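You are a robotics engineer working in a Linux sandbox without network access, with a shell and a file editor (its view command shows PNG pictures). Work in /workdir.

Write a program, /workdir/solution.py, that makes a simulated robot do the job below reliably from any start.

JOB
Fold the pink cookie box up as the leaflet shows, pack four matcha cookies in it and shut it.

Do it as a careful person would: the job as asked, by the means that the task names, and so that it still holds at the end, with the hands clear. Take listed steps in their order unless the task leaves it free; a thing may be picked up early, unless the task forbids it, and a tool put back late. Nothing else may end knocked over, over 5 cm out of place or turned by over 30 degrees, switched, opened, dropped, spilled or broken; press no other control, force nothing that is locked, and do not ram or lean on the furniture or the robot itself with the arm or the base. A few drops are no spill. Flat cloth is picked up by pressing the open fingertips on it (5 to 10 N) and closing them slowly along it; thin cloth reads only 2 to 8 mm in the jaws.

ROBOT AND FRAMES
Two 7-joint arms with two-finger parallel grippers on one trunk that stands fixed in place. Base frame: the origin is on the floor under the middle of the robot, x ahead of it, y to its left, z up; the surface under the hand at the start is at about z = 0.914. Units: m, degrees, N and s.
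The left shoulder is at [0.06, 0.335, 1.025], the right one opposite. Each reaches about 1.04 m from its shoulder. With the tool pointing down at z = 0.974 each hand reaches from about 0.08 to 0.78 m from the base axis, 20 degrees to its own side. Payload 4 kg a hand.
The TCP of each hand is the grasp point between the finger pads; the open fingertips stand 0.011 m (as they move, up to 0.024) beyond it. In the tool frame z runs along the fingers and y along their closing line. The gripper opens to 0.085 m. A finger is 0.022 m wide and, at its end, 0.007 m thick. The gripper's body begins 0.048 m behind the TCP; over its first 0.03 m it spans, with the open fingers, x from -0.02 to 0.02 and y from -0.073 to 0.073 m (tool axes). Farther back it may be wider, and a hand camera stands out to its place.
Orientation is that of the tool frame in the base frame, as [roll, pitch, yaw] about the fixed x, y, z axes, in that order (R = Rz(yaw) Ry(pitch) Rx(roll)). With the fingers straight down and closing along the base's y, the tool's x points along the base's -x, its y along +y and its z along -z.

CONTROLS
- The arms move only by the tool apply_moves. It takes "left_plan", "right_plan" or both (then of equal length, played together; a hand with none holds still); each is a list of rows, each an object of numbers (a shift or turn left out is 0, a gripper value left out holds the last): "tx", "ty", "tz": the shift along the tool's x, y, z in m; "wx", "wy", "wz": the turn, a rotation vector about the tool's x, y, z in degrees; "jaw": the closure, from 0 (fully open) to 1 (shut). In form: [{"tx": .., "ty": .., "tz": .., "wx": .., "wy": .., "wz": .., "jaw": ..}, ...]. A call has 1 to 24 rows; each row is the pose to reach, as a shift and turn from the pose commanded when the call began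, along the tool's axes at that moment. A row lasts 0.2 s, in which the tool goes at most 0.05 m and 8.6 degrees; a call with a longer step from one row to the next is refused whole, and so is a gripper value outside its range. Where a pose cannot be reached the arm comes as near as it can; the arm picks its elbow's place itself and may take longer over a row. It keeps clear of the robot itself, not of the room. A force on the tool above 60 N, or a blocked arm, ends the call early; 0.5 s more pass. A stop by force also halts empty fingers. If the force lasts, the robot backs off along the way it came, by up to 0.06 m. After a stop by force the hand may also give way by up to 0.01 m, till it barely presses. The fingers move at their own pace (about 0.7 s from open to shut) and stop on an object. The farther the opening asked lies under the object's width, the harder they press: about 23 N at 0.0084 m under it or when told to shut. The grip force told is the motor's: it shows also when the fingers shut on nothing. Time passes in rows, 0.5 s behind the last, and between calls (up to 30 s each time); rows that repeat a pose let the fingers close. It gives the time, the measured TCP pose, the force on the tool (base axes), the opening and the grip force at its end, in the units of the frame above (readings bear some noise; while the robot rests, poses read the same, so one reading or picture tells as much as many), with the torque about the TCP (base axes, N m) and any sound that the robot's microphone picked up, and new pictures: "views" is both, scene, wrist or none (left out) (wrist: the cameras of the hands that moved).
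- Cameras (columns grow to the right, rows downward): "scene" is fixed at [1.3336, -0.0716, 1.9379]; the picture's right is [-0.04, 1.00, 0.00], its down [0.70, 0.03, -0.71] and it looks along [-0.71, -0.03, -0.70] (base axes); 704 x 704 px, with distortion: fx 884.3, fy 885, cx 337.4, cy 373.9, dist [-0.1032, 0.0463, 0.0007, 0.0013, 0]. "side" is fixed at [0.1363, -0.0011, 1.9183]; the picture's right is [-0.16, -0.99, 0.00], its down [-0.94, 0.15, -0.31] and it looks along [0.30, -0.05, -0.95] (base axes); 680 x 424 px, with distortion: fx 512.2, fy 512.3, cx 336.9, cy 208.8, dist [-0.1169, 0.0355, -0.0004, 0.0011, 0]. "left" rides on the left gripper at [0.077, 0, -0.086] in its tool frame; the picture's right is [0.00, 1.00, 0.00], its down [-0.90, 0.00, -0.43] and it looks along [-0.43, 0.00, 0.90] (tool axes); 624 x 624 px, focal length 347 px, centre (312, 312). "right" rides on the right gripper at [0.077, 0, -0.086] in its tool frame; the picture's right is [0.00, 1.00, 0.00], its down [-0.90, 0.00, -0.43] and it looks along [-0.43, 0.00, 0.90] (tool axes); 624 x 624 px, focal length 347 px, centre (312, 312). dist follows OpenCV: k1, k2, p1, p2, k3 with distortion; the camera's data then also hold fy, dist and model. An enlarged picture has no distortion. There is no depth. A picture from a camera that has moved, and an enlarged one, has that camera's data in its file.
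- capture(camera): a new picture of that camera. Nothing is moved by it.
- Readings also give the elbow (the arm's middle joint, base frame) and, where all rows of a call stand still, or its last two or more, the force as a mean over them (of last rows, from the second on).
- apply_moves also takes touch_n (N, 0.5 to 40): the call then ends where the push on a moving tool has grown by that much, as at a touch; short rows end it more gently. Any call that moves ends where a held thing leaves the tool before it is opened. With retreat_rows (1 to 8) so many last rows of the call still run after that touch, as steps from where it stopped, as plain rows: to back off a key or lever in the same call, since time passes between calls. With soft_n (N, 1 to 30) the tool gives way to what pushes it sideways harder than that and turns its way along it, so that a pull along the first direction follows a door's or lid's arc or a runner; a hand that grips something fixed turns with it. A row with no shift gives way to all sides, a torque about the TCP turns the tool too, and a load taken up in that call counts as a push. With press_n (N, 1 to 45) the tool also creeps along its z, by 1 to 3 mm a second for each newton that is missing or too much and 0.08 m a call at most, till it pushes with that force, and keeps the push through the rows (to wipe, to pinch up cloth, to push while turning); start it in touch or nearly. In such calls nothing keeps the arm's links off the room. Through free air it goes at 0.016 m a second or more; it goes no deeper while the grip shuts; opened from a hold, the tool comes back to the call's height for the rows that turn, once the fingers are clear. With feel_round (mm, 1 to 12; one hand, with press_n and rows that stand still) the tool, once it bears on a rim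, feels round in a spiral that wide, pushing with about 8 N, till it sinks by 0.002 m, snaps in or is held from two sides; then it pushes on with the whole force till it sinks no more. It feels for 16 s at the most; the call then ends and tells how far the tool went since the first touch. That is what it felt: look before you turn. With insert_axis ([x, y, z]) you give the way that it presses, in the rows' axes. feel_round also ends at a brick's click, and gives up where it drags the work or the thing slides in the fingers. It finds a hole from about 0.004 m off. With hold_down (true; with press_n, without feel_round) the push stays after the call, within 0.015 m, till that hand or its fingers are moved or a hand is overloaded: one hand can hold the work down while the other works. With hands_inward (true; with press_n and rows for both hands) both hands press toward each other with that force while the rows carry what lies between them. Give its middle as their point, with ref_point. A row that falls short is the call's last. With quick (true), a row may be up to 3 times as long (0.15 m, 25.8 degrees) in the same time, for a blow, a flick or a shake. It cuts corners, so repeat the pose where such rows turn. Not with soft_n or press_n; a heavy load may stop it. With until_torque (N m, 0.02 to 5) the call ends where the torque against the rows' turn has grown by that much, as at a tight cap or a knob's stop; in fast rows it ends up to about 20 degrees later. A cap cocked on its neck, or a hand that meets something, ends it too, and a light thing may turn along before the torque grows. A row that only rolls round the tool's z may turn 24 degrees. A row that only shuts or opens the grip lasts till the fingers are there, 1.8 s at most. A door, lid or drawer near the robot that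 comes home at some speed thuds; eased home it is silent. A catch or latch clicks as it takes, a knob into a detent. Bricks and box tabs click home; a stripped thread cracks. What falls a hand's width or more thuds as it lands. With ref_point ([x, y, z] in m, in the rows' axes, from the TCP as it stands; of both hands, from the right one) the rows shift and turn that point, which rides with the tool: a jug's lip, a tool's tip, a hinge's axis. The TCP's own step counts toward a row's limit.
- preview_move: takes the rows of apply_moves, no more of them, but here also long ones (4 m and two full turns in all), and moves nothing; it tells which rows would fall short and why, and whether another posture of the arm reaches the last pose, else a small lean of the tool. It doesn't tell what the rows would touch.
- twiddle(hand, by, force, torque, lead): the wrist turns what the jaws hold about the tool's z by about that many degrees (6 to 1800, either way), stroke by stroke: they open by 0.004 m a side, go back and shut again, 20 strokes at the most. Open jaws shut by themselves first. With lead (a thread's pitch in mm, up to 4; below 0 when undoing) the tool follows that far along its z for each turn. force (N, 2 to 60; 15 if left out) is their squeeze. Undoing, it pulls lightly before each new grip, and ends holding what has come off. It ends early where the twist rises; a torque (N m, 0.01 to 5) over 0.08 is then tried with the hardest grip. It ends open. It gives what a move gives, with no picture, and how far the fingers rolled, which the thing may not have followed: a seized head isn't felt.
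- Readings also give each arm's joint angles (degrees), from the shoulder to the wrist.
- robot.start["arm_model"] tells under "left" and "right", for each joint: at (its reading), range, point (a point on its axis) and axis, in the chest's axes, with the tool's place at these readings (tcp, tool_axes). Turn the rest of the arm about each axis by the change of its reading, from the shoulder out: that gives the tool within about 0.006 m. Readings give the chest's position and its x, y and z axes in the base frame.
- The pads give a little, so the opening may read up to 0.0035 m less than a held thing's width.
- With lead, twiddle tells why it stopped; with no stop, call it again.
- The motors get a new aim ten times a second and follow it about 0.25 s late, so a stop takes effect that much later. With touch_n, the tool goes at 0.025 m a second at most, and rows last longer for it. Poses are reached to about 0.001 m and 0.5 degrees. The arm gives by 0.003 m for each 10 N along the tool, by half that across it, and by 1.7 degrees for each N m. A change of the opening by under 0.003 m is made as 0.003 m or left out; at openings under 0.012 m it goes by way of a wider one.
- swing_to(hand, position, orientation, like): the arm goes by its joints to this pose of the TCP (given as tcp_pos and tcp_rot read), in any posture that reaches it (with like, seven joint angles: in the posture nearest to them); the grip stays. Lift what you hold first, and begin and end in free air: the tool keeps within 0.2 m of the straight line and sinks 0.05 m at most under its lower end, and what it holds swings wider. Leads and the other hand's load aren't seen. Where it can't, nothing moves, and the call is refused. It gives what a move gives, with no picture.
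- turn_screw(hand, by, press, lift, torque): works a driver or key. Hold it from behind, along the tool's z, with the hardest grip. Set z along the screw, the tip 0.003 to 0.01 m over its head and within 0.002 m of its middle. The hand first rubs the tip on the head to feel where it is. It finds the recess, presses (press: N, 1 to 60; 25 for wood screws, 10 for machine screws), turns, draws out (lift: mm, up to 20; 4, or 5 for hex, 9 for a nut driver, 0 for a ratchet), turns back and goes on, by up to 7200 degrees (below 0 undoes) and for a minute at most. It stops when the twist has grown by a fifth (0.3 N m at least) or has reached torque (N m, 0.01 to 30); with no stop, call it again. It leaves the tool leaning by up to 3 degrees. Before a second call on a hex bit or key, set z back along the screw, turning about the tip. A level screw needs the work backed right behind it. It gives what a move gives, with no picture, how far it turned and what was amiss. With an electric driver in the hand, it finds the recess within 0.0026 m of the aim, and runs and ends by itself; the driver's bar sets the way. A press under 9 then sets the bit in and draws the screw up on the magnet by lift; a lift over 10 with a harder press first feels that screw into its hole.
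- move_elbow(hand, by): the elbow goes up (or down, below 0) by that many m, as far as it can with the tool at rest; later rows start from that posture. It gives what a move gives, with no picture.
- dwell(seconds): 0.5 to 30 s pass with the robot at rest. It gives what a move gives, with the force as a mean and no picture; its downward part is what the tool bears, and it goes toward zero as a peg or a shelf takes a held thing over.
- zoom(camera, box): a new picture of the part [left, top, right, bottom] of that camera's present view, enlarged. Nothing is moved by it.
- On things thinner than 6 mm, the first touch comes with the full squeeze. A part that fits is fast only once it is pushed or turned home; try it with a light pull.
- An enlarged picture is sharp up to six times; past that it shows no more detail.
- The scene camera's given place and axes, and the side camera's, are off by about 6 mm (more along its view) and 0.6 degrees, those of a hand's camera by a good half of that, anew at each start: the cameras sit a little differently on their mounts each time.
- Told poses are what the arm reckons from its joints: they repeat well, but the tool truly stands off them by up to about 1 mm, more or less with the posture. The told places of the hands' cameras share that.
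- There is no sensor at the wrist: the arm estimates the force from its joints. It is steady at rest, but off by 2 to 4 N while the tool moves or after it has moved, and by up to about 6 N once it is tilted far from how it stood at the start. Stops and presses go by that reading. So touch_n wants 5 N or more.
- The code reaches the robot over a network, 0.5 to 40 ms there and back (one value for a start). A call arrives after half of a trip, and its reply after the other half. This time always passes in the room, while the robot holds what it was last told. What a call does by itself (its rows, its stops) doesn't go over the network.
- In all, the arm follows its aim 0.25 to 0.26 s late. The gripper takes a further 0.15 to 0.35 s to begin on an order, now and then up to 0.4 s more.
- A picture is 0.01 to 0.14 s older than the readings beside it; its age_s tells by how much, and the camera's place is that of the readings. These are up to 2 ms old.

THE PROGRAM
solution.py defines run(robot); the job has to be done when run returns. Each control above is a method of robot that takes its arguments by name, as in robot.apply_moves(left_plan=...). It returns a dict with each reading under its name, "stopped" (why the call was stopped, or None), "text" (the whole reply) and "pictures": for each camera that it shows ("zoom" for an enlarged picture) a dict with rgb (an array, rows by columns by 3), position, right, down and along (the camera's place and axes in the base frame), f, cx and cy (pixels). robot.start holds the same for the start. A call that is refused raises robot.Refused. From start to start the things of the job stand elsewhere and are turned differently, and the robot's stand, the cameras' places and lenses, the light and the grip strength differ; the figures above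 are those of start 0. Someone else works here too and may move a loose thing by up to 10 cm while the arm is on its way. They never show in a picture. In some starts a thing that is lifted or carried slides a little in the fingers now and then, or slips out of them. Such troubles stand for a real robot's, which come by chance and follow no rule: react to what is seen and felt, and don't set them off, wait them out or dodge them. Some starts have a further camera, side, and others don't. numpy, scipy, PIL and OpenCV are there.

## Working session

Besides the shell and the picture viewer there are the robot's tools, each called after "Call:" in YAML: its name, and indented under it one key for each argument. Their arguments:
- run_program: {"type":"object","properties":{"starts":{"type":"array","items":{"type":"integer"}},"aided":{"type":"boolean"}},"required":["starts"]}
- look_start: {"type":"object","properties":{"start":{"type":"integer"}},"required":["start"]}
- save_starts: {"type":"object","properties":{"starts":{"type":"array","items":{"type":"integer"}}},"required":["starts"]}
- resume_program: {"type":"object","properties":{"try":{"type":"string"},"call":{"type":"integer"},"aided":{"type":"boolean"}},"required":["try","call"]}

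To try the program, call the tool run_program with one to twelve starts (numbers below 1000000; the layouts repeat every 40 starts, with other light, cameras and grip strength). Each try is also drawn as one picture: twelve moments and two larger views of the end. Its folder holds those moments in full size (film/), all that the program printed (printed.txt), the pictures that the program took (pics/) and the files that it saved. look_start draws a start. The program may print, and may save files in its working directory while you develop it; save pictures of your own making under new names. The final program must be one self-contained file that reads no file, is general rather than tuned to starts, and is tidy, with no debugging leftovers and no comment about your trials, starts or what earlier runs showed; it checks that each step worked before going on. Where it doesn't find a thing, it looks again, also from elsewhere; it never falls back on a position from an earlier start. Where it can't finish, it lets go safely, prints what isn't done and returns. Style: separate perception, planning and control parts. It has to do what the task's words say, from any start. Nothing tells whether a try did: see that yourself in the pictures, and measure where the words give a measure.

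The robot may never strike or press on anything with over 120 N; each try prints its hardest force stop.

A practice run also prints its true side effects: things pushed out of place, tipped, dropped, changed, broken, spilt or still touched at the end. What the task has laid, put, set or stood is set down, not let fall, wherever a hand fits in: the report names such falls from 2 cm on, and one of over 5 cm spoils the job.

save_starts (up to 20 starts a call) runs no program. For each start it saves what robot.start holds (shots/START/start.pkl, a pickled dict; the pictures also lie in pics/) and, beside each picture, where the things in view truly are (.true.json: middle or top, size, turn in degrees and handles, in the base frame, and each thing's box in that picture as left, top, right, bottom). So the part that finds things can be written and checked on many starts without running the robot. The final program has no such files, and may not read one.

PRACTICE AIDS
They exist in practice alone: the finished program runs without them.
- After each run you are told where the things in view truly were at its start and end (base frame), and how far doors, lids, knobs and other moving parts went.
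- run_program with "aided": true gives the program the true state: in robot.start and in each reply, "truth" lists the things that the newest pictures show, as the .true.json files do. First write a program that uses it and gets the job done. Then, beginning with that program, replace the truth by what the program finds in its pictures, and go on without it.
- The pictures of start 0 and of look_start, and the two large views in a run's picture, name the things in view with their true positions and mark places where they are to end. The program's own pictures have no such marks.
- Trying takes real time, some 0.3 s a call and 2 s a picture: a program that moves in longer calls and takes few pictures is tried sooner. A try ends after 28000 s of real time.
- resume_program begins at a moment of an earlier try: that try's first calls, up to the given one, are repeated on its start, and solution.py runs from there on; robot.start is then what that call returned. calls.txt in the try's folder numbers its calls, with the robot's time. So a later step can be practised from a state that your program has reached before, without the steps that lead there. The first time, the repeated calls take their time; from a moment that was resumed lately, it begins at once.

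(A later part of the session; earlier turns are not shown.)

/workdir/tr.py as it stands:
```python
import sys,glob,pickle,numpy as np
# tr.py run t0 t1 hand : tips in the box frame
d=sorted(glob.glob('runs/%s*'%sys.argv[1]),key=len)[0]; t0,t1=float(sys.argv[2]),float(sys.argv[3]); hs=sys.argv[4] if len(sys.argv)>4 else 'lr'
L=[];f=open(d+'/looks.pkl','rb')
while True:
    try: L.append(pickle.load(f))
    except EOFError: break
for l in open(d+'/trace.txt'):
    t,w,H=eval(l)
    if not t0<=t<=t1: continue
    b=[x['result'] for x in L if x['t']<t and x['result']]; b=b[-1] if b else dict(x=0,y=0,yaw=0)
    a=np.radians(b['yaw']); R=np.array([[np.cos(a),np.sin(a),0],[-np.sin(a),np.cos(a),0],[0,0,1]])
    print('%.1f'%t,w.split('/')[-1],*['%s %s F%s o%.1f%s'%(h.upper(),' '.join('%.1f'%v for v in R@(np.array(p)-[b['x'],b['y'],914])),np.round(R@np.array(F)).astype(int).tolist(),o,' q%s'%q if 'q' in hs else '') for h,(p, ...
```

Call:
run_program:
  starts: [15,1,9,11,14,6]
  aided: true

```text
start 15: the program ran to its end; ended at 405 s after 229 calls; force stops 0; side effects: none; picture: runs/045_start15/film.png
truly, at the start (base frame, m): pink cookie box middle [0.606, -0.231, 0.915], turned 162.0 degrees; matcha cookie middle [0.626, 0.022, 0.923], turned 50.0 degrees; pink cookie box inside top [0.606, -0.233, 0.917], turned 162.0 degrees; matcha cookie middle [0.516, 0.02, 0.923], turned -45.0 degrees; matcha cookie middle [0.588, 0.106, 0.923], turned -74.0 degrees; matcha cookie middle [0.711, 0.007, 0.923], turned 139.0 degrees; pink cookie box right back ear middle [0.477, -0.301, 0.915], turned to 0.0 degrees (shut 90.0, open 0.0); pink cookie box right front ear middle [0.542, -0.098, 0.915], turned to -0.0 degrees (shut 90.0, open 0.0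); pink cookie box right side middle [0.509, -0.2, 0.915], turned to -0.0 degrees (shut 90.0, open 0.0); pink cookie box right lid wing middle [0.455, -0.405, 0.915], turned to 0.0 degrees (shut 90.0, open 0.0); pink cookie box back wall middle [0.574, -0.333, 0.915], turned to -0.0 degrees (shut 90.0, open 0.0); pink cookie box inner wall middle [0.656, -0.076, 0.915], turned to 0.0 degrees (shut 90.0, open 0.0); pink cookie box wall top middle [0.647, -0.102, 0.915], turned to -0.0 degrees (shut 90.0, open 0.0); pink cookie box front wall middle [0.639, -0.129, 0.915], turned to -0.0 degrees (shut 90.0, open 0.0); pink cookie box lid middle [0.543, -0.429, 0.915], turned to 0.0 degrees (shut 90.0, open 0.0)
truly, at the end (base frame, m): pink cookie box middle [0.498, -0.228, 0.915], turned 179.0 degrees; matcha cookie middle [0.626, 0.022, 0.923], turned 50.0 degrees; pink cookie box inside top [0.498, -0.23, 0.917], turned 179.0 degrees; matcha cookie middle [0.516, 0.02, 0.923], turned -45.0 degrees; matcha cookie middle [0.588, 0.106, 0.923], turned -74.0 degrees; matcha cookie middle [0.711, 0.007, 0.923], turned 139.0 degrees; pink cookie box right lid wing middle [0.402, -0.438, 0.916], turned to 0.0 degrees (shut 90.0, open 0.0); pink cookie box lid flap middle [0.491, -0.533, 0.916], turned to 0.0 degrees (shut 90.0, open 0.0); pink cookie box lid middle [0.493, -0.437, 0.916], turned to -0.0 degrees (shut 90.0, open 0.0); pink cookie box right back ear middle [0.447, -0.306, 0.942], turned to 89.9 degrees (shut 90.0, open 0.0); pink cookie box back wall middle [0.496, -0.335, 0.916], turned to 0.0 degrees (shut 90.0, open 0.0); pink cookie box left lid wing middle [0.585, -0.442, 0.916], turned to 0.0 degrees (shut 90.0, open 0.0); pink cookie box left back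 ear middle [0.546, -0.307, 0.942], turned to 91.4 degrees (shut 90.0, open 0.0); pink cookie box right side middle [0.421, -0.227, 0.941], turned to 87.7 degrees (shut 90.0, open 0.0); pink cookie box left side middle [0.576, -0.23, 0.941], turned to 87.8 degrees (shut 90.0, open 0.0); pink cookie box right front ear middle [0.452, -0.148, 0.942], turned to 88.3 degrees (shut 90.0, open 0.0)
truly, parts that move: pink cookie box right back ear turns from 90 (shut) to 0 (open) degrees: 0 at the start, -27.7 to 154.7 on the way, 89.9 at the end; pink cookie box right front ear turns from 90 (shut) to 0 (open) degrees: -0 at the start, -27.7 to 151.6 on the way, 88.3 at the end; pink cookie box right side turns from 90 (shut) to 0 (open) degrees: -0 at the start, -0 to 146.1 on the way, 87.7 at the end; pink cookie box right lid wing turns from 90 (shut) to 0 (open) degrees: 0 at the start, 0 to 0 on the way, 0 at the end; pink cookie box back wall turns from 90 (shut) to 0 (open) degrees: -0 at the start, -0 to 0.4 on the way, 0 at the end; pink cookie box inner wall turns from 90 (shut) to 0 (open) degrees: 0 at the start, 0 to 122.5 on the way, 72.2 at the end; pink cookie box wall top turns from 90 (shut) to 0 (open) degrees: -0 at the start, -0 to 59.2 on the way, 33.1 at the end; pink cookie box front wall turns from 90 (shut) to 0 (open) degrees: -0 at the start, -0 to 92.5 on the way, 52 at the end
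Stopped: the front wall doesn't lock. Not done: folding the front wall, folding the back wall, folding the flap and wings, setting the tray level, packing the cookies, shutting the lid.

start 1: the program ran to its end; ended at 410 s after 232 calls; force stops 0; side effects: none; picture: runs/045_start1/film.png
truly, at the start (base frame, m): pink cookie box middle [0.653, -0.16, 0.915], turned 160.0 degrees; matcha cookie middle [0.581, 0.132, 0.923], turned -6.0 degrees; pink cookie box inside top [0.652, -0.162, 0.917], turned 160.0 degrees; matcha cookie middle [0.702, 0.186, 0.923], turned 104.0 degrees; matcha cookie middle [0.664, 0.105, 0.923], turned 52.0 degrees; matcha cookie middle [0.508, 0.127, 0.923], turned -80.0 degrees; pink cookie box right back ear middle [0.522, -0.227, 0.915], turned to 0.0 degrees (shut 90.0, open 0.0); pink cookie box right side middle [0.557, -0.126, 0.915], turned to -0.0 degrees (shut 90.0, open 0.0); pink cookie box right lid wing middle [0.496, -0.329, 0.915], turned to 0.0 degrees (shut 90.0, open 0.0); pink cookie box right front ear middle [0.593, -0.025, 0.915], turned to -0.0 degrees (shut 90.0, open 0.0); pink cookie box back wall middle [0.617, -0.261, 0.915], turned to -0.0 degrees (shut 90.0, open 0.0); pink cookie box lid middle [0.583, -0.357, 0.915], turned to 0.0 degrees (shut 90.0, open 0.0)
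truly, at the end (base frame, m): pink cookie box middle [0.548, -0.103, 0.915], turned 179.0 degrees; matcha cookie middle [0.581, 0.132, 0.923], turned -6.0 degrees; pink cookie box inside top [0.548, -0.104, 0.917], turned 179.0 degrees; matcha cookie middle [0.702, 0.186, 0.923], turned 104.0 degrees; matcha cookie middle [0.664, 0.105, 0.923], turned 52.0 degrees; matcha cookie middle [0.508, 0.127, 0.923], turned -80.0 degrees; pink cookie box right lid wing middle [0.453, -0.313, 0.916], turned to 0.0 degrees (shut 90.0, open 0.0); pink cookie box lid flap middle [0.543, -0.408, 0.916], turned to 0.0 degrees (shut 90.0, open 0.0); pink cookie box lid middle [0.544, -0.311, 0.915], turned to -0.0 degrees (shut 90.0, open 0.0); pink cookie box right back ear middle [0.497, -0.18, 0.942], turned to 90.4 degrees (shut 90.0, open 0.0); pink cookie box back wall middle [0.546, -0.209, 0.915], turned to 0.0 degrees (shut 90.0, open 0.0); pink cookie box right side middle [0.47, -0.101, 0.941], turned to 87.8 degrees (shut 90.0, open 0.0); pink cookie box left lid wing middle [0.636, -0.315, 0.916], turned to 0.0 degrees (shut 90.0, open 0.0); pink cookie box left back ear middle [0.596, -0.18, 0.942], turned to 92.4 degrees (shut 90.0, open 0.0)
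truly, parts that move: pink cookie box right back ear turns from 90 (shut) to 0 (open) degrees: 0 at the start, -27.9 to 155.4 on the way, 90.4 at the end; pink cookie box right side turns from 90 (shut) to 0 (open) degrees: -0 at the start, -0 to 146.4 on the way, 87.8 at the end; pink cookie box right lid wing turns from 90 (shut) to 0 (open) degrees: 0 at the start, 0 to 0 on the way, 0 at the end; pink cookie box right front ear turns from 90 (shut) to 0 (open) degrees: -0 at the start, -27.9 to 149.9 on the way, 87 at the end; pink cookie box back wall turns from 90 (shut) to 0 (open) degrees: -0 at the start, -0.2 to 0.5 on the way, 0 at the end; pink cookie box lid turns from 90 (shut) to 0 (open) degrees: 0 at the start, -0.3 to 0.1 on the way, -0 at the end; pink cookie box lid flap turns from 90 (shut) to 0 (open) degrees: 0 at the start, 0 to 0 on the way, 0 at the end; pink cookie box left lid wing turns from 90 (shut) to 0 (open) degrees: 0 at the start, 0 to 0 on the way, 0 at the end
Stopped: the front wall doesn't lock. Not done: folding the front wall, folding the back wall, folding the flap and wings, setting the tray level, packing the cookies, shutting the lid.

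start 9: the program ran to its end; ended at 434 s after 248 calls; force stops 0; side effects: none; picture: runs/045_start9/film.png
truly, at the start (base frame, m): pink cookie box middle [0.465, -0.21, 0.915], turned 170.0 degrees; matcha cookie middle [0.564, 0.045, 0.923], turned 114.0 degrees; pink cookie box inside top [0.464, -0.212, 0.917], turned 170.0 degrees; matcha cookie middle [0.306, 0.033, 0.923], turned -62.0 degrees; matcha cookie middle [0.476, 0.022, 0.923], turned 50.0 degrees; matcha cookie middle [0.398, 0.042, 0.923], turned -9.0 degrees; pink cookie box right front ear middle [0.382, -0.087, 0.915], turned to -0.0 degrees (shut 90.0, open 0.0); pink cookie box inner wall middle [0.492, -0.049, 0.915], turned to 0.0 degrees (shut 90.0, open 0.0); pink cookie box right back ear middle [0.347, -0.298, 0.915], turned to 0.0 degrees (shut 90.0, open 0.0); pink cookie box right side middle [0.364, -0.193, 0.915], turned to -0.0 degrees (shut 90.0, open 0.0); pink cookie box wall top middle [0.487, -0.077, 0.915], turned to -0.0 degrees (shut 90.0, open 0.0); pink cookie box back wall middle [0.447, -0.315, 0.915], turned to -0.0 degrees (shut 90.0, open 0.0); pink cookie box front wall middle [0.482, -0.105, 0.915], turned to -0.0 degrees (shut 90.0, open 0.0); pink cookie box right lid wing middle [0.339, -0.404, 0.915], turned to 0.0 degrees (shut 90.0, open 0.0); pink cookie box lid middle [0.43, -0.416, 0.915], turned to 0.0 degrees (shut 90.0, open 0.0); pink cookie box left back ear middle [0.547, -0.332, 0.915], turned to 0.0 degrees (shut 90.0, open 0.0)
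truly, at the end (base frame, m): pink cookie box middle [0.403, -0.218, 0.915], turned 179.0 degrees; matcha cookie middle [0.564, 0.045, 0.923], turned 114.0 degrees; pink cookie box inside top [0.403, -0.219, 0.917], turned 179.0 degrees; matcha cookie middle [0.306, 0.033, 0.923], turned -62.0 degrees; matcha cookie middle [0.476, 0.022, 0.923], turned 50.0 degrees; matcha cookie middle [0.398, 0.042, 0.923], turned -9.0 degrees; pink cookie box lid flap middle [0.398, -0.523, 0.916], turned to 0.0 degrees (shut 90.0, open 0.0); pink cookie box right lid wing middle [0.308, -0.428, 0.916], turned to 0.0 degrees (shut 90.0, open 0.0); pink cookie box lid middle [0.4, -0.426, 0.916], turned to -0.1 degrees (shut 90.0, open 0.0); pink cookie box left lid wing middle [0.491, -0.431, 0.916], turned to -0.0 degrees (shut 90.0, open 0.0); pink cookie box right back ear middle [0.352, -0.295, 0.942], turned to 90.6 degrees (shut 90.0, open 0.0); pink cookie box back wall middle [0.401, -0.325, 0.916], turned to 0.1 degrees (shut 90.0, open 0.0); pink cookie box left back ear middle [0.451, -0.296, 0.942], turned to 92.2 degrees (shut 90.0, open 0.0); pink cookie box right side middle [0.325, -0.217, 0.941], turned to 87.6 degrees (shut 90.0, open 0.0); white rose middle [0.676, 0.422, 0.942], turned -143.0 degrees; white rose middle [0.652, 0.386, 0.93], turned -103.0 degrees
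truly, parts that move: pink cookie box right front ear turns from 90 (shut) to 0 (open) degrees: -0 at the start, -27.3 to 150 on the way, 86.9 at the end; pink cookie box inner wall turns from 90 (shut) to 0 (open) degrees: 0 at the start, 0 to 123.8 on the way, 72.4 at the end; pink cookie box right back ear turns from 90 (shut) to 0 (open) degrees: 0 at the start, -27.2 to 156 on the way, 90.6 at the end; pink cookie box right side turns from 90 (shut) to 0 (open) degrees: -0 at the start, -0 to 145.9 on the way, 87.6 at the end; pink cookie box wall top turns from 90 (shut) to 0 (open) degrees: -0 at the start, -0 to 58.6 on the way, 32.9 at the end; pink cookie box back wall turns from 90 (shut) to 0 (open) degrees: -0 at the start, -0 to 0.5 on the way, 0.1 at the end; pink cookie box front wall turns from 90 (shut) to 0 (open) degrees: -0 at the start, -0 to 92.5 on the way, 51.9 at the end; pink cookie box right lid wing turns from 90 (shut) to 0 (open) degrees: 0 at the start, 0 to 0 on the way, 0 at the end
Stopped: the front wall doesn't lock. Not done: folding the front wall, folding the back wall, folding the flap and wings, setting the tray level, packing the cookies, shutting the lid.

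start 11: the program ran to its end; ended at 400 s after 231 calls; force stops 0; side effects: none; picture: runs/045_start11/film.png
truly, at the start (base frame, m): pink cookie box middle [0.479, -0.003, 0.915], turned 169.0 degrees; matcha cookie middle [0.526, 0.222, 0.923], turned 50.0 degrees; pink cookie box inside top [0.478, -0.004, 0.917], turned 169.0 degrees; matcha cookie middle [0.566, 0.301, 0.923], turned 102.0 degrees; matcha cookie middle [0.375, 0.224, 0.923], turned -1.0 degrees; matcha cookie middle [0.428, 0.315, 0.923], turned -115.0 degrees; pink cookie box right side middle [0.379, 0.016, 0.915], turned to -0.0 degrees (shut 90.0, open 0.0); pink cookie box front wall middle [0.499, 0.102, 0.915], turned to -0.0 degrees (shut 90.0, open 0.0); pink cookie box back wall middle [0.459, -0.108, 0.915], turned to -0.0 degrees (shut 90.0, open 0.0); pink cookie box left side middle [0.579, -0.022, 0.915], turned to -0.0 degrees (shut 90.0, open 0.0); pink cookie box right front ear middle [0.399, 0.122, 0.915], turned to -0.0 degrees (shut 90.0, open 0.0); pink cookie box wall top middle [0.504, 0.13, 0.915], turned to -0.0 degrees (shut 90.0, open 0.0); pink cookie box right back ear middle [0.359, -0.088, 0.915], turned to 0.0 degrees (shut 90.0, open 0.0); pink cookie box inner wall middle [0.509, 0.157, 0.915], turned to 0.0 degrees (shut 90.0, open 0.0); pink cookie box left front ear middle [0.599, 0.084, 0.915], turned to -0.0 degrees (shut 90.0, open 0.0); pink cookie box left back ear middle [0.558, -0.126, 0.915], turned to 0.0 degrees (shut 90.0, open 0.0)
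truly, at the end (base frame, m): pink cookie box middle [0.451, -0.005, 0.915], turned 179.0 degrees; matcha cookie middle [0.526, 0.222, 0.923], turned 50.0 degrees; pink cookie box inside top [0.451, -0.007, 0.917], turned 179.0 degrees; matcha cookie middle [0.566, 0.301, 0.923], turned 102.0 degrees; matcha cookie middle [0.375, 0.224, 0.923], turned -1.0 degrees; matcha cookie middle [0.428, 0.315, 0.923], turned -115.0 degrees; pink cookie box lid flap middle [0.444, -0.31, 0.916], turned to 0.0 degrees (shut 90.0, open 0.0); pink cookie box right lid wing middle [0.355, -0.214, 0.916], turned to 0.1 degrees (shut 90.0, open 0.0); pink cookie box lid middle [0.447, -0.213, 0.916], turned to -0.0 degrees (shut 90.0, open 0.0); pink cookie box left lid wing middle [0.538, -0.218, 0.916], turned to 0.1 degrees (shut 90.0, open 0.0); pink cookie box right back ear middle [0.4, -0.081, 0.942], turned to 91.6 degrees (shut 90.0, open 0.0); pink cookie box back wall middle [0.449, -0.112, 0.916], turned to 0.0 degrees (shut 90.0, open 0.0); white rose middle [0.702, 0.586, 0.93], turned -103.0 degrees; pink cookie box wall top middle [0.454, 0.108, 0.958], turned to 33.4 degrees (shut 90.0, open 0.0); pink cookie box left back ear middle [0.499, -0.083, 0.942], turned to 91.3 degrees (shut 90.0, open 0.0); pink cookie box inner wall middle [0.453, 0.085, 0.971], turned to 72.2 degrees (shut 90.0, open 0.0)
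truly, parts that move: pink cookie box right side turns from 90 (shut) to 0 (open) degrees: -0 at the start, -0 to 145.2 on the way, 87.1 at the end; pink cookie box front wall turns from 90 (shut) to 0 (open) degrees: -0 at the start, -0 to 92.4 on the way, 51.9 at the end; pink cookie box back wall turns from 90 (shut) to 0 (open) degrees: -0 at the start, -0 to 0.4 on the way, 0 at the end; pink cookie box left side turns from 90 (shut) to 0 (open) degrees: -0 at the start, -0 to 146.6 on the way, 87.9 at the end; pink cookie box right front ear turns from 90 (shut) to 0 (open) degrees: -0 at the start, -25.4 to 148.8 on the way, 86.6 at the end; pink cookie box wall top turns from 90 (shut) to 0 (open) degrees: -0 at the start, -0 to 59.7 on the way, 33.4 at the end; pink cookie box right back ear turns from 90 (shut) to 0 (open) degrees: 0 at the start, -25.3 to 157 on the way, 91.6 at the end; pink cookie box inner wall turns from 90 (shut) to 0 (open) degrees: 0 at the start, 0 to 122.5 on the way, 72.2 at the end
Stopped: the front wall doesn't lock. Not done: folding the front wall, folding the back wall, folding the flap and wings, setting the tray level, packing the cookies, shutting the lid.

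start 14: the program ran to its end; ended at 426 s after 235 calls; force stops 0; side effects: none; picture: runs/045_start14/film.png
truly, at the start (base frame, m): pink cookie box middle [0.635, -0.144, 0.915], turned -174.0 degrees; matcha cookie middle [0.543, 0.089, 0.923], turned -17.0 degrees; pink cookie box inside top [0.636, -0.146, 0.917], turned -174.0 degrees; matcha cookie middle [0.626, 0.072, 0.923], turned 50.0 degrees; matcha cookie middle [0.463, 0.04, 0.923], turned -71.0 degrees; matcha cookie middle [0.706, 0.072, 0.923], turned 120.0 degrees; pink cookie box right side middle [0.534, -0.155, 0.915], turned to -0.0 degrees (shut 90.0, open 0.0); pink cookie box right front ear middle [0.523, -0.048, 0.915], turned to -0.0 degrees (shut 90.0, open 0.0); pink cookie box right back ear middle [0.546, -0.261, 0.915], turned to 0.0 degrees (shut 90.0, open 0.0); pink cookie box inner wall middle [0.618, 0.018, 0.915], turned to 0.0 degrees (shut 90.0, open 0.0); pink cookie box front wall middle [0.624, -0.038, 0.915], turned to -0.0 degrees (shut 90.0, open 0.0); pink cookie box wall top middle [0.621, -0.01, 0.915], turned to -0.0 degrees (shut 90.0, open 0.0); pink cookie box right lid wing middle [0.568, -0.364, 0.915], turned to 0.0 degrees (shut 90.0, open 0.0); pink cookie box back wall middle [0.647, -0.25, 0.915], turned to -0.0 degrees (shut 90.0, open 0.0)
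truly, at the end (base frame, m): pink cookie box middle [0.497, -0.197, 0.915], turned 179.0 degrees; matcha cookie middle [0.543, 0.089, 0.923], turned -17.0 degrees; pink cookie box inside top [0.497, -0.199, 0.917], turned 179.0 degrees; matcha cookie middle [0.626, 0.072, 0.923], turned 50.0 degrees; matcha cookie middle [0.463, 0.04, 0.923], turned -71.0 degrees; matcha cookie middle [0.706, 0.072, 0.923], turned 120.0 degrees; pink cookie box right lid wing middle [0.403, -0.408, 0.916], turned to 0.0 degrees (shut 90.0, open 0.0); pink cookie box lid flap middle [0.493, -0.502, 0.916], turned to 0.0 degrees (shut 90.0, open 0.0); pink cookie box lid middle [0.494, -0.406, 0.916], turned to -0.1 degrees (shut 90.0, open 0.0); pink cookie box right back ear middle [0.446, -0.274, 0.942], turned to 91.8 degrees (shut 90.0, open 0.0); pink cookie box back wall middle [0.495, -0.304, 0.916], turned to 0.1 degrees (shut 90.0, open 0.0); pink cookie box left lid wing middle [0.586, -0.41, 0.916], turned to 0.7 degrees (shut 90.0, open 0.0); pink cookie box left back ear middle [0.545, -0.276, 0.942], turned to 90.7 degrees (shut 90.0, open 0.0); pink cookie box right side middle [0.419, -0.196, 0.941], turned to 86.9 degrees (shut 90.0, open 0.0); pink cookie box left side middle [0.574, -0.198, 0.941], turned to 87.8 degrees (shut 90.0, open 0.0); pink cookie box right front ear middle [0.449, -0.117, 0.942], turned to 87.4 degrees (shut 90.0, open 0.0)
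truly, parts that move: pink cookie box right side turns from 90 (shut) to 0 (open) degrees: -0 at the start, -0 to 145 on the way, 86.9 at the end; pink cookie box right front ear turns from 90 (shut) to 0 (open) degrees: -0 at the start, -24.6 to 151.6 on the way, 87.4 at the end; pink cookie box right back ear turns from 90 (shut) to 0 (open) degrees: 0 at the start, -24.6 to 158.2 on the way, 91.8 at the end; pink cookie box inner wall turns from 90 (shut) to 0 (open) degrees: 0 at the start, 0 to 122.4 on the way, 72.3 at the end; pink cookie box front wall turns from 90 (shut) to 0 (open) degrees: -0 at the start, -0 to 92.6 on the way, 52.1 at the end; pink cookie box wall top turns from 90 (shut) to 0 (open) degrees: -0 at the start, -0 to 58.6 on the way, 33 at the end; pink cookie box right lid wing turns from 90 (shut) to 0 (open) degrees: 0 at the start, 0 to 0 on the way, 0 at the end; pink cookie box back wall turns from 90 (shut) to 0 (open) degrees: -0 at the start, -0.2 to 0.5 on the way, 0.1 at the end
Stopped: the front wall doesn't lock. Not done: folding the front wall, folding the back wall, folding the flap and wings, setting the tray level, packing the cookies, shutting the lid.

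start 6: the program ran to its end; ended at 412 s after 232 calls; force stops 0; side effects: none; picture: runs/045_start6/film.png
truly, at the start (base frame, m): pink cookie box middle [0.48, -0.193, 0.915], turned 150.0 degrees; matcha cookie middle [0.644, 0.153, 0.923], turned 108.0 degrees; pink cookie box inside top [0.479, -0.195, 0.917], turned 150.0 degrees; matcha cookie middle [0.417, 0.086, 0.923], turned -97.0 degrees; matcha cookie middle [0.494, 0.093, 0.923], turned -24.0 degrees; matcha cookie middle [0.576, 0.072, 0.923], turned 50.0 degrees; pink cookie box right side middle [0.392, -0.143, 0.915], turned to -0.0 degrees (shut 90.0, open 0.0); pink cookie box right front ear middle [0.445, -0.05, 0.915], turned to -0.0 degrees (shut 90.0, open 0.0); pink cookie box right back ear middle [0.339, -0.236, 0.915], turned to 0.0 degrees (shut 90.0, open 0.0); pink cookie box back wall middle [0.427, -0.286, 0.915], turned to -0.0 degrees (shut 90.0, open 0.0); pink cookie box front wall middle [0.533, -0.101, 0.915], turned to -0.0 degrees (shut 90.0, open 0.0); pink cookie box right lid wing middle [0.296, -0.332, 0.915], turned to 0.0 degrees (shut 90.0, open 0.0); pink cookie box wall top middle [0.547, -0.076, 0.915], turned to -0.0 degrees (shut 90.0, open 0.0); pink cookie box inner wall middle [0.561, -0.052, 0.915], turned to -0.0 degrees (shut 90.0, open 0.0); pink cookie box lid middle [0.377, -0.374, 0.915], turned to 0.0 degrees (shut 90.0, open 0.0); pink cookie box left side middle [0.569, -0.244, 0.915], turned to -0.0 degrees (shut 90.0, open 0.0)
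truly, at the end (base frame, m): pink cookie box middle [0.483, -0.161, 0.915], turned 179.0 degrees; matcha cookie middle [0.644, 0.153, 0.923], turned 108.0 degrees; pink cookie box inside top [0.483, -0.163, 0.917], turned 179.0 degrees; matcha cookie middle [0.417, 0.086, 0.923], turned -97.0 degrees; matcha cookie middle [0.494, 0.093, 0.923], turned -24.0 degrees; matcha cookie middle [0.576, 0.072, 0.923], turned 50.0 degrees; pink cookie box right lid wing middle [0.387, -0.371, 0.916], turned to 0.0 degrees (shut 90.0, open 0.0); pink cookie box lid flap middle [0.477, -0.466, 0.916], turned to 0.0 degrees (shut 90.0, open 0.0); pink cookie box lid middle [0.479, -0.369, 0.916], turned to -0.1 degrees (shut 90.0, open 0.0); pink cookie box right back ear middle [0.432, -0.238, 0.942], turned to 91.2 degrees (shut 90.0, open 0.0); pink cookie box back wall middle [0.481, -0.268, 0.916], turned to 0.0 degrees (shut 90.0, open 0.0); pink cookie box left lid wing middle [0.57, -0.374, 0.916], turned to 0.0 degrees (shut 90.0, open 0.0); pink cookie box left back ear middle [0.531, -0.239, 0.942], turned to 91.4 degrees (shut 90.0, open 0.0); pink cookie box right side middle [0.405, -0.159, 0.941], turned to 87.5 degrees (shut 90.0, open 0.0); pink cookie box left side middle [0.56, -0.162, 0.941], turned to 87.6 degrees (shut 90.0, open 0.0); pink cookie box right front ear middle [0.436, -0.08, 0.942], turned to 87.1 degrees (shut 90.0, open 0.0)
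truly, parts that move: pink cookie box right side turns from 90 (shut) to 0 (open) degrees: -0 at the start, -0 to 145.9 on the way, 87.5 at the end; pink cookie box right front ear turns from 90 (shut) to 0 (open) degrees: -0 at the start, -27.2 to 149.5 on the way, 87.1 at the end; pink cookie box right back ear turns from 90 (shut) to 0 (open) degrees: 0 at the start, -27.2 to 156.8 on the way, 91.2 at the end; pink cookie box back wall turns from 90 (shut) to 0 (open) degrees: -0 at the start, -0 to 0.5 on the way, 0 at the end; pink cookie box front wall turns from 90 (shut) to 0 (open) degrees: -0 at the start, -0 to 92.5 on the way, 51.9 at the end; pink cookie box right lid wing turns from 90 (shut) to 0 (open) degrees: 0 at the start, 0 to 0 on the way, 0 at the end; pink cookie box wall top turns from 90 (shut) to 0 (open) degrees: -0 at the start, -0 to 58.5 on the way, 32.9 at the end; pink cookie box inner wall turns from 90 (shut) to 0 (open) degrees: -0 at the start, -0 to 122.5 on the way, 72.3 at the end
Stopped: the front wall doesn't lock. Not done: folding the front wall, folding the back wall, folding the flap and wings, setting the tray level, packing the cookies, shutting the lid.
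```

```bash
cd /workdir && cat runs/045_start9/log.txt && python3 tr.py 045_start9 280 380 l
```

```text
survey (464.7 -210.2 -9.6) 
cookies survey [[55, 268, 0], [-197, 213, 0], [-28, 231, 0], [-108, 238, 0]]
63 hold/approach (464.6 -210.2 -9.7) 
73 fold_by_edge/approach (464.6 -210.6 -9.5) 
88 fold_sides/fold_by_edge (469.8 -213.0 -8.3) ns=20
120 fold_sides/fold_by_edge (470.6 -214.0 -8.2) nbe=-13 ns=87 nfe=-13
136 pinch/approach (469.0 -212.2 -7.8) 
147 fold_sides/put_in_place (400.2 -213.6 -0.2) 
157 hold/approach (400.2 -213.6 -0.2) 
168 fold_by_edge/approach (400.8 -214.2 0.0) 
181 fold_sides/fold_by_edge (399.4 -216.0 -0.9) fs=26
210 fold_sides/fold_by_edge (399.6 -217.0 -1.2) fbe=-13 fs=87 ffe=-13
211 fold_ear/approach (399.6 -217.0 -1.2) 
227 fold_ears/fold_ear (400.2 -217.4 -1.2) fbe=92 fs=81
228 fold_ear/approach (400.4 -217.4 -1.1) 
243 fold_ears/fold_ear (400.4 -217.6 -1.1) nbe=91 ns=81
245 hold/approach (400.6 -217.6 -1.1) 
255 fold_ear/approach (400.8 -217.6 -1.2) 
270 fold_ears/fold_ear (401.4 -217.6 -1.1) ffe=87
272 fold_ear/approach (401.4 -217.6 -1.1) 
288 fold_ears/fold_ear (401.6 -217.6 -1.1) nfe=87
293 fold_by_edge/approach (401.6 -217.6 -1.1) 
310 fold_front_wall/fold_by_edge (402.4 -217.6 -1.1) fw=38 wt=8
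315 roll_front_wall/approach (402.4 -217.6 -1.1) 
   ! 332 fold_front_wall/roll_front_wall  stopped in row 4 (left hand): the held thing left the tool; the commanded pose is now the measured one
   ! 337 fold_front_wall/roll_front_wall  stopped in row 3 (left hand): the held thing left the tool; the commanded pose is now the measured one
346 fold_front_wall (402.6 -217.6 -1.1) ns=88 fs=88 fw=52 wt=31 iw=70
349 roll_front_wall/approach (402.8 -217.6 -0.9) 
368 fold_front_wall (403.2 -217.6 -0.9) fw=52 wt=32 iw=72
374 roll_front_wall/approach (403.2 -217.6 -0.9) 
   ! 387 fold_front_wall/roll_front_wall  stopped in row 3 (left hand): the held thing left the tool; the commanded pose is now the measured one
396 fold_front_wall (403.4 -217.6 -1.1) fw=52 wt=33 iw=72
401 roll_front_wall/approach (403.6 -217.6 -1.1) 
420 fold_front_wall (403.8 -217.6 -0.9) fw=52 wt=33 iw=72
284.3 fold_ear L -46.2 48.7 25.5 F[2, 0, -1] o0.0
286.8 fold_ear L -45.5 104.9 27.1 F[2, -1, -1] o0.0
287.8 rise L -44.8 106.0 102.3 F[1, -1, -1] o0.0
291.0 approach L 0.3 203.1 101.1 F[1, 0, 0] o0.0
292.9 approach L 0.6 203.1 101.8 F[1, 1, 1] o0.0
293.8 fold_by_edge L -0.1 203.7 101.2 F[0, 2, 0] o0.0
295.3 fold_by_edge L 0.2 202.7 3.7 F[1, -1, -1] o0.0
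297.2 pick_up_edge L 1.7 197.2 0.2 F[0, 11, 6] o0.0
302.5 pick_up_edge L -1.6 105.8 102.1 F[-1, 1, -1] o0.0
307.0 pick_up_edge L -1.2 106.3 102.4 F[-1, 1, -1] o0.0
309.5 pick_up_edge L -0.5 204.1 101.2 F[2, 0, -1] o0.0
310.3 approach L -0.5 204.6 104.7 F[1, 1, 0] o0.0
313.8 approach L 0.9 192.1 105.8 F[0, -1, 0] o0.0
315.3 approach L 1.1 192.0 106.2 F[1, -2, -1] o0.0
316.5 roll_front_wall L -0.2 192.8 40.5 F[0, -1, -1] o0.0
319.4 roll_front_wall L -0.1 92.8 89.3 F[1, 1, 0] o0.0
320.7 roll_front_wall L -0.7 101.4 85.5 F[2, -1, -1] o17.5
322.0 roll_front_wall L -0.1 109.8 83.0 F[2, -1, -2] o35.6
323.3 roll_front_wall L -0.4 118.7 79.9 F[2, 0, 0] o54.5
325.2 roll_front_wall L 0.1 97.7 75.1 F[3, 2, -1] o54.5
327.1 roll_front_wall L -0.1 81.1 64.4 F[1, 1, 1] o54.8
329.0 roll_front_wall L -0.1 72.7 50.0 F[0, 1, 8] o55.4
330.5 roll_front_wall L 0.3 60.9 46.8 F[-1, -1, 10] o44.9
332.0 roll_front_wall L -0.0 64.3 33.9 F[1, 2, 1] o38.0
333.4 roll_front_wall L -0.0 64.1 27.7 F[2, 0, 1] o40.3
334.9 roll_front_wall L 0.6 68.0 18.8 F[1, -2, 6] o30.0
336.6 roll_front_wall L -0.1 70.7 13.2 F[0, -3, 0] o24.4
337.3 roll_front_wall L 0.1 71.6 13.0 F[1, -4, -1] o24.4
338.6 roll_front_wall L -1.0 75.0 16.9 F[2, -5, -3] o17.2
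339.7 roll_front_wall L -1.0 77.9 18.7 F[-1, -4, 0] o9.6
341.2 roll_front_wall L -0.9 78.1 18.8 F[0, -6, 1] o9.2
342.3 roll_front_wall L -0.9 78.1 18.8 F[-1, -2, 10] o9.2
345.2 roll_front_wall L -1.3 77.9 20.0 F[2, -1, 2] o30.0
346.3 rise L 0.0 79.0 105.0 F[1, 0, 0] o30.0
348.1 approach L 0.0 89.4 116.3 F[-1, -3, -3] o79.5
349.4 approach L 0.0 89.2 117.0 F[1, -2, -4] o79.5
350.6 roll_front_wall L 0.1 89.5 55.4 F[-1, -1, -1] o79.5
353.1 roll_front_wall L 0.1 53.5 55.9 F[1, 1, -2] o79.9
354.8 roll_front_wall L 0.1 64.1 36.4 F[0, 1, -1] o43.6
356.1 roll_front_wall L -0.0 65.0 27.6 F[0, 1, 4] o37.6
357.6 roll_front_wall L 0.3 68.5 16.0 F[1, -3, -2] o31.4
358.7 roll_front_wall L -0.5 72.2 13.6 F[0, -2, -2] o24.4
360.0 roll_front_wall L -0.2 75.4 16.9 F[0, -3, -3] o16.8
361.1 roll_front_wall L -0.4 77.3 19.0 F[0, -4, 0] o10.6
362.6 roll_front_wall L -0.3 77.9 19.1 F[1, -5, 0] o9.2
363.7 roll_front_wall L -0.5 78.0 19.3 F[-1, -2, 10] o9.2
366.5 roll_front_wall L -0.8 78.1 20.8 F[3, -1, -1] o30.0
368.3 rise L 0.4 78.2 101.2 F[1, 0, -1] o30.0
370.8 approach L -0.1 78.0 100.6 F[0, -1, -1] o30.0
372.7 approach L 0.4 89.9 116.4 F[1, -1, -1] o79.9
374.2 approach L -0.1 89.9 116.5 F[0, 0, -2] o79.9
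375.4 roll_front_wall L 0.5 89.4 55.7 F[0, -1, -2] o79.9
377.9 roll_front_wall L 0.4 54.0 55.8 F[2, 1, 0] o80.5
```

View /workdir/runs/045_start9/film.png

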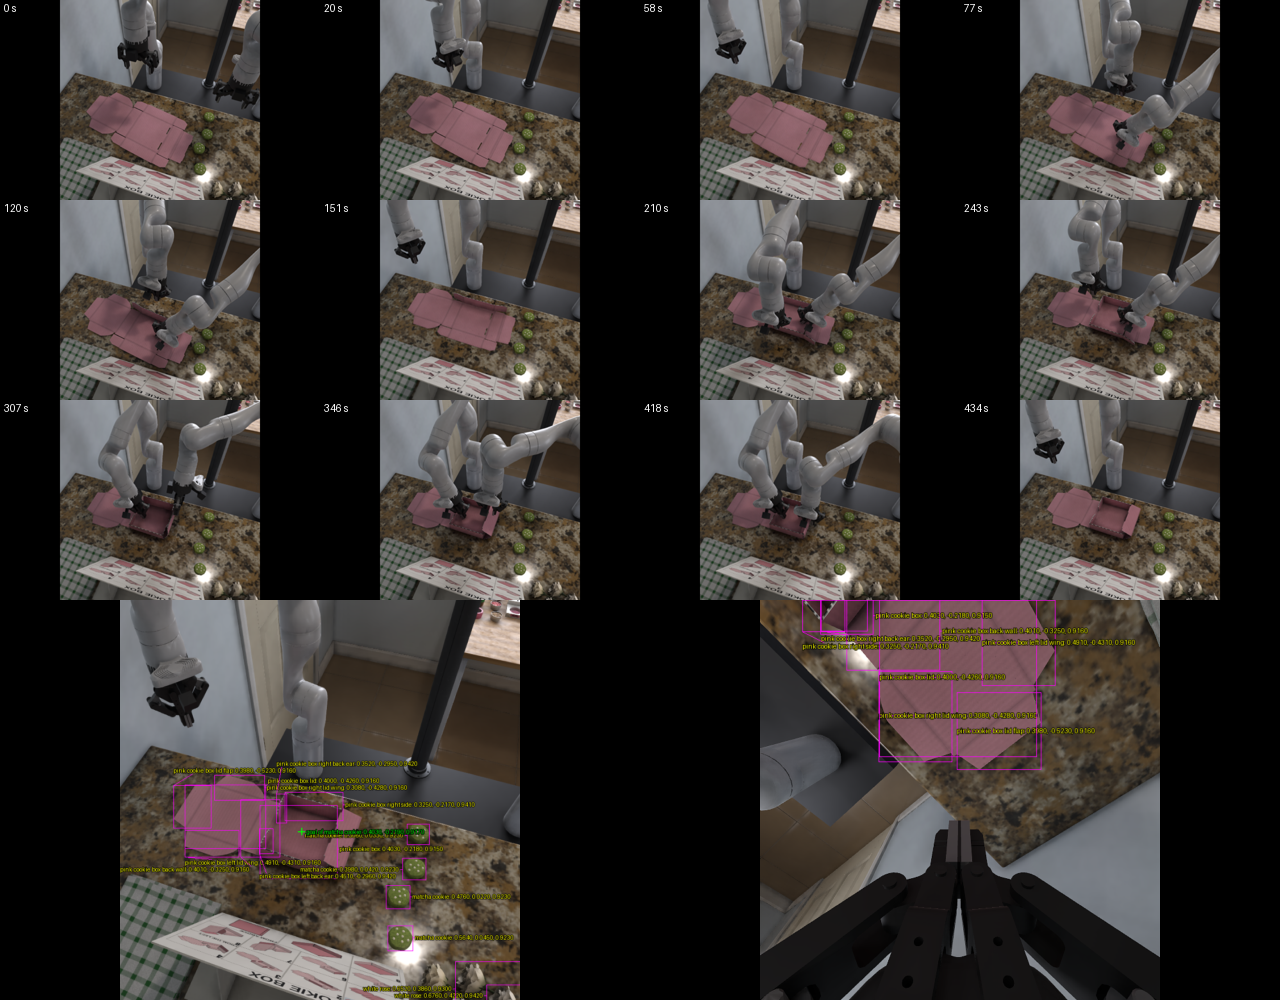

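```bash
cd /workdir && grep -n "def wall_roll" -A16 /tmp/src_v1/c_plan.py; grep -n "def roll_front_wall" -A45 /tmp/src_v1/e_job.py; for r in 036_start15 036_start14 036_start11 035_start0; do echo $r; grep -n "front_wall" runs/$r/log.txt; done
```

```text
178:def wall_roll(angle):
179-    """The inner finger rolls the inner wall by `angle` from upright; the outer one backs the front wall."""
180-    top = min(96.0, max(angle / 2, angle - 14))
181-    crease = np.array([HALF_Y - WALL_TOP * sin(top), WALL + CARD / 2 + WALL_TOP * cos(top)])
182-    if angle > 156:         # the tabs drag on the base; the finger slides up the wall, which lifts them
183-        crease = np.array([75.3, CARD - 52 * cos(angle)])
184-    radius = np.interp(angle, (100, 150, 160, 180), (33, 41, 41, 33))
185-    spot = crease + radius * np.array([-sin(angle), cos(angle)]) + CARD / 2 * np.array([cos(angle), sin(angle)])
186-    if angle < 100:
187-        return Way(hand_pose((0, *spot), 180, (0, 20), 55, (0, -55 / 2 - PAD_THICKNESS)), 55)
188-    return astride(spot, (HALF_Y + CARD / 2 + (angle < 175), min(33.0, spot[1])))
189-
190-
191-def lid_point(back, lid, radius, outside=CARD / 2):
192-    """(y, z) of a point on the lid's outside, `radius` from its crease."""
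193-    slope = back + lid
194-    return (np.array([-HALF_Y, CARD / 2]) + WALL * np.array([-cos(back), sin(back)])
271:    def roll_front_wall(self):
272-        """Raise the front wall, roll its top and the inner wall over the ears and press the tabs in."""
273-        angle = self.box["front wall"] - 4
274-        start = shift(y=20) @ wall_lift(angle, 0)
275-        self.approach(LEFT, start)
276-        self.go(LEFT, start, step=2 * STEADY)
277-        self.go(LEFT, *[wall_lift(a, 0) for a in steps(angle, 88, 6)], step=STEADY)
278-        for opening in (18, 36, 55):
279-            self.go(LEFT, wall_lift(88, opening), opening=opening, pause=2)
280-        for angle in (30, 60, 90, 110, 130, 150, 160, 170, 180):
281-            way = wall_roll(angle)
282-            self.go(LEFT, way.pose, step=5, opening=way.opening, pause=2)
283-        self.arms.grip(LEFT, 0)
284-        self.arms.grip(LEFT, 30)
285-        self.rise(LEFT)
286-        self.look(LEFT, {"front wall": 89, "wall top": 81, "inner wall": 97})
287-
288-    def latch_front_wall(self):
289-        top = [hand_pose((0, HALF_Y - WALL_TOP / 2, height), 180, (0, 10)) for height in (62, 48)]
290-        self.arms.travel(LEFT, self.above(LEFT, top[0]), self.safe_height(), opening=0)
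291-        self.go(LEFT, top[0])
292-        self.go(LEFT, top[1], step=CREEP, pause=2)
293-        self.rise(LEFT)
294-
295-    def fold_front_wall(self):
296-        self.crease_front_wall()
297-        self.arms.travel(LEFT, self.above(LEFT, wall_lift(30, 0)), self.safe_height(), opening=0)
298-        self.hold(RIGHT, 0, -40, 20)
299-        self.arms.heard = ""
300-        for _ in range(TRIES):
301-            if self.box["front wall"] < 80:
302-                self.roll_front_wall()
303-            if self.box["front wall"] >= 80 and "click" not in self.arms.heard:
304-                self.latch_front_wall()
305-            if "click" in self.arms.heard:
306-                return
307-        if self.box["front wall"] < 80:
308-            raise JobError("the front wall doesn't lock")
309-
310-    def fold_back_wall(self):
311-        """Tip the tray backward. It is first drawn away from the room's right side, to make room for the arm."""
312-        self.let_go()
313-        self.park(LEFT)
314-        pose = pinch_pose(10, 22, -90, 28)
315-        goal = work_place(self.box, self.eyes.counter, min(self.box.y + 100, 30))
316-        for _ in range(TRIES):
036_start15
26:339 fold_front_wall/crease_front_wall (496.8 -210.8 -0.8) ns=90 fw=38
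28:352 roll_front_wall/approach (496.8 -210.8 -0.8) 
29:   ! 370 fold_front_wall/roll_front_wall  stopped in row 4 (left hand): the held thing left the tool; the commanded pose is now the measured one
30:380 fold_front_wall/roll_front_wall (497.8 -210.4 -0.6) fw=90 fs=89 wt=77 iw=102 ffe=90
31:   ! 384 fold_front_wall/latch_front_wall click, click
036_start14
25:334 fold_front_wall/crease_front_wall (497.2 -189.4 -0.5) ns=89 fw=39
27:350 roll_front_wall/approach (497.4 -189.4 -0.3) 
28:   ! 368 fold_front_wall/roll_front_wall  stopped in row 5 (left hand): the held thing left the tool; the commanded pose is now the measured one
29:379 fold_front_wall/roll_front_wall (498.4 -188.4 -0.3) nfe=90 fw=90 fs=90 wt=70 iw=109 ffe=90
036_start11
25:314 fold_front_wall/crease_front_wall (452.4 -3.4 0.3) ns=89 fw=26
27:330 roll_front_wall/approach (452.6 -3.4 0.3) 
28:   ! 349 fold_front_wall/roll_front_wall  stopped in row 5 (left hand): the held thing left the tool; the commanded pose is now the measured one
29:   ! 351 fold_front_wall/roll_front_wall  stopped in row 3 (left hand): the held thing left the tool; the commanded pose is now the measured one
30:360 fold_front_wall/roll_front_wall (453.8 -2.2 0.8) nfe=90 fs=90 fw=90 wt=78 ffe=90 iw=100
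31:   ! 364 fold_front_wall/latch_front_wall click, click
035_start0
1:389 roll_front_wall/approach (449.8 -127.8 0.0) 
2:417 roll_front_wall (450.8 -126.4 0.2) fw=90 fs=90 wt=77 ffe=90 iw=102
3:   ! 421 latch_front_wall click, click
```

```bash
cd /workdir && python3 tr.py 036_start15 350 386 l; python3 tr.py 036_start14 350 386 l; diff <(sed -n '/^def astride/,/^def wall_roll/p' /tmp/src_v1/c_plan.py) <(sed -n '/^def astride/,/^def wall_roll/p' src/c_plan.py); grep -i "wall top turns\|inner wall turns" -o runs/036_start15/*.txt | head; ls runs/036_start15
```

```text
350.6 hold L -0.6 175.3 104.0 F[0, -2, -2] o0.0
351.7 approach L -1.4 191.9 102.4 F[0, -1, -3] o0.0
352.9 roll_front_wall L 0.2 191.2 41.2 F[-1, -3, -2] o0.0
356.3 roll_front_wall L 0.8 92.6 89.3 F[-1, 3, 0] o0.0
357.4 roll_front_wall L 1.5 100.6 85.7 F[-1, -1, -1] o17.5
358.6 roll_front_wall L 1.5 109.1 83.3 F[-1, -1, -1] o35.6
359.6 roll_front_wall L 1.0 118.1 79.8 F[0, -1, -1] o55.6
361.6 roll_front_wall L 1.6 97.4 76.0 F[1, 4, -1] o55.6
363.5 roll_front_wall L 2.0 80.8 65.3 F[0, 3, 2] o56.4
365.4 roll_front_wall L 1.9 73.7 45.9 F[1, 1, 3] o55.9
366.9 roll_front_wall L 1.6 62.0 40.0 F[0, 2, 2] o44.0
368.2 roll_front_wall L 1.7 63.9 32.1 F[-1, 1, 6] o40.5
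369.8 roll_front_wall L 2.3 67.6 21.7 F[-3, 2, 1] o31.6
370.7 roll_front_wall L 1.6 67.6 20.0 F[0, 1, 5] o30.8
371.8 roll_front_wall L -0.0 71.4 15.5 F[0, -1, 2] o24.0
373.6 roll_front_wall L -0.4 73.1 16.0 F[1, -5, -5] o21.6
374.7 roll_front_wall L -0.3 77.6 18.5 F[0, -4, -8] o12.4
376.2 roll_front_wall L -0.0 79.0 18.5 F[-2, 0, -10] o9.2
379.1 roll_front_wall L -0.1 78.9 19.6 F[-1, -1, -1] o30.5
380.0 rise L 0.3 78.0 101.4 F[0, -1, -3] o30.5
381.5 latch_front_wall L -0.0 78.0 101.7 F[-1, -1, -2] o0.0
382.3 latch_front_wall L 0.2 78.8 61.8 F[-2, -2, -1] o0.0
384.2 latch_front_wall L 0.2 78.4 54.1 F[-2, -1, 8] o0.0
385.1 rise L 0.1 78.8 101.1 F[0, -1, -2] o0.0
351.0 roll_front_wall L -0.2 190.9 41.2 F[-1, -1, 2] o0.0
353.8 roll_front_wall L -0.1 93.4 88.7 F[1, 2, 0] o0.0
354.9 roll_front_wall L 0.2 102.0 85.4 F[0, -1, 1] o17.5
356.0 roll_front_wall L -0.6 109.6 82.4 F[0, -2, 0] o35.7
357.2 roll_front_wall L -0.2 118.8 78.7 F[0, 0, 0] o55.1
359.1 roll_front_wall L 0.4 97.8 75.3 F[1, 4, 0] o55.5
361.0 roll_front_wall L 0.2 81.7 64.2 F[1, 1, 5] o55.9
363.0 roll_front_wall L 0.2 74.3 44.5 F[0, 2, 6] o55.9
364.5 roll_front_wall L -0.2 62.3 39.0 F[0, 1, 3] o44.1
365.8 roll_front_wall L -0.4 63.8 31.6 F[0, 1, 7] o40.3
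367.5 roll_front_wall L -0.4 67.6 18.6 F[0, -1, 2] o31.2
368.2 roll_front_wall L -0.4 67.7 18.4 F[0, -2, 4] o30.8
369.9 roll_front_wall L -0.1 71.5 15.7 F[-1, -1, 3] o23.6
371.7 roll_front_wall L -0.1 73.4 16.1 F[0, -6, -4] o20.5
373.4 roll_front_wall L 0.1 78.7 18.4 F[0, -3, -7] o10.3
375.2 roll_front_wall L 0.5 79.2 18.8 F[0, -2, -10] o9.1
378.4 roll_front_wall L 0.6 78.9 19.7 F[-1, -1, 0] o30.0
379.3 rise L 0.2 79.0 102.0 F[0, -1, -1] o30.0
380.6 latch_front_wall L -0.4 78.3 101.4 F[1, 0, 0] o0.0
381.4 latch_front_wall L 0.7 78.6 62.1 F[1, -1, 0] o0.0
383.4 latch_front_wall L 0.4 77.8 54.4 F[-2, 0, 10] o0.0
384.3 rise L 0.7 78.6 101.7 F[-1, 0, -1] o0.0
385.2 latch_front_wall L 0.9 78.7 101.5 F[-1, 0, 0] o0.0
calls.txt
film
film.png
log.txt
looks.pkl
pics
pictures.pkl
printed.txt
solution.py
trace.txt
```

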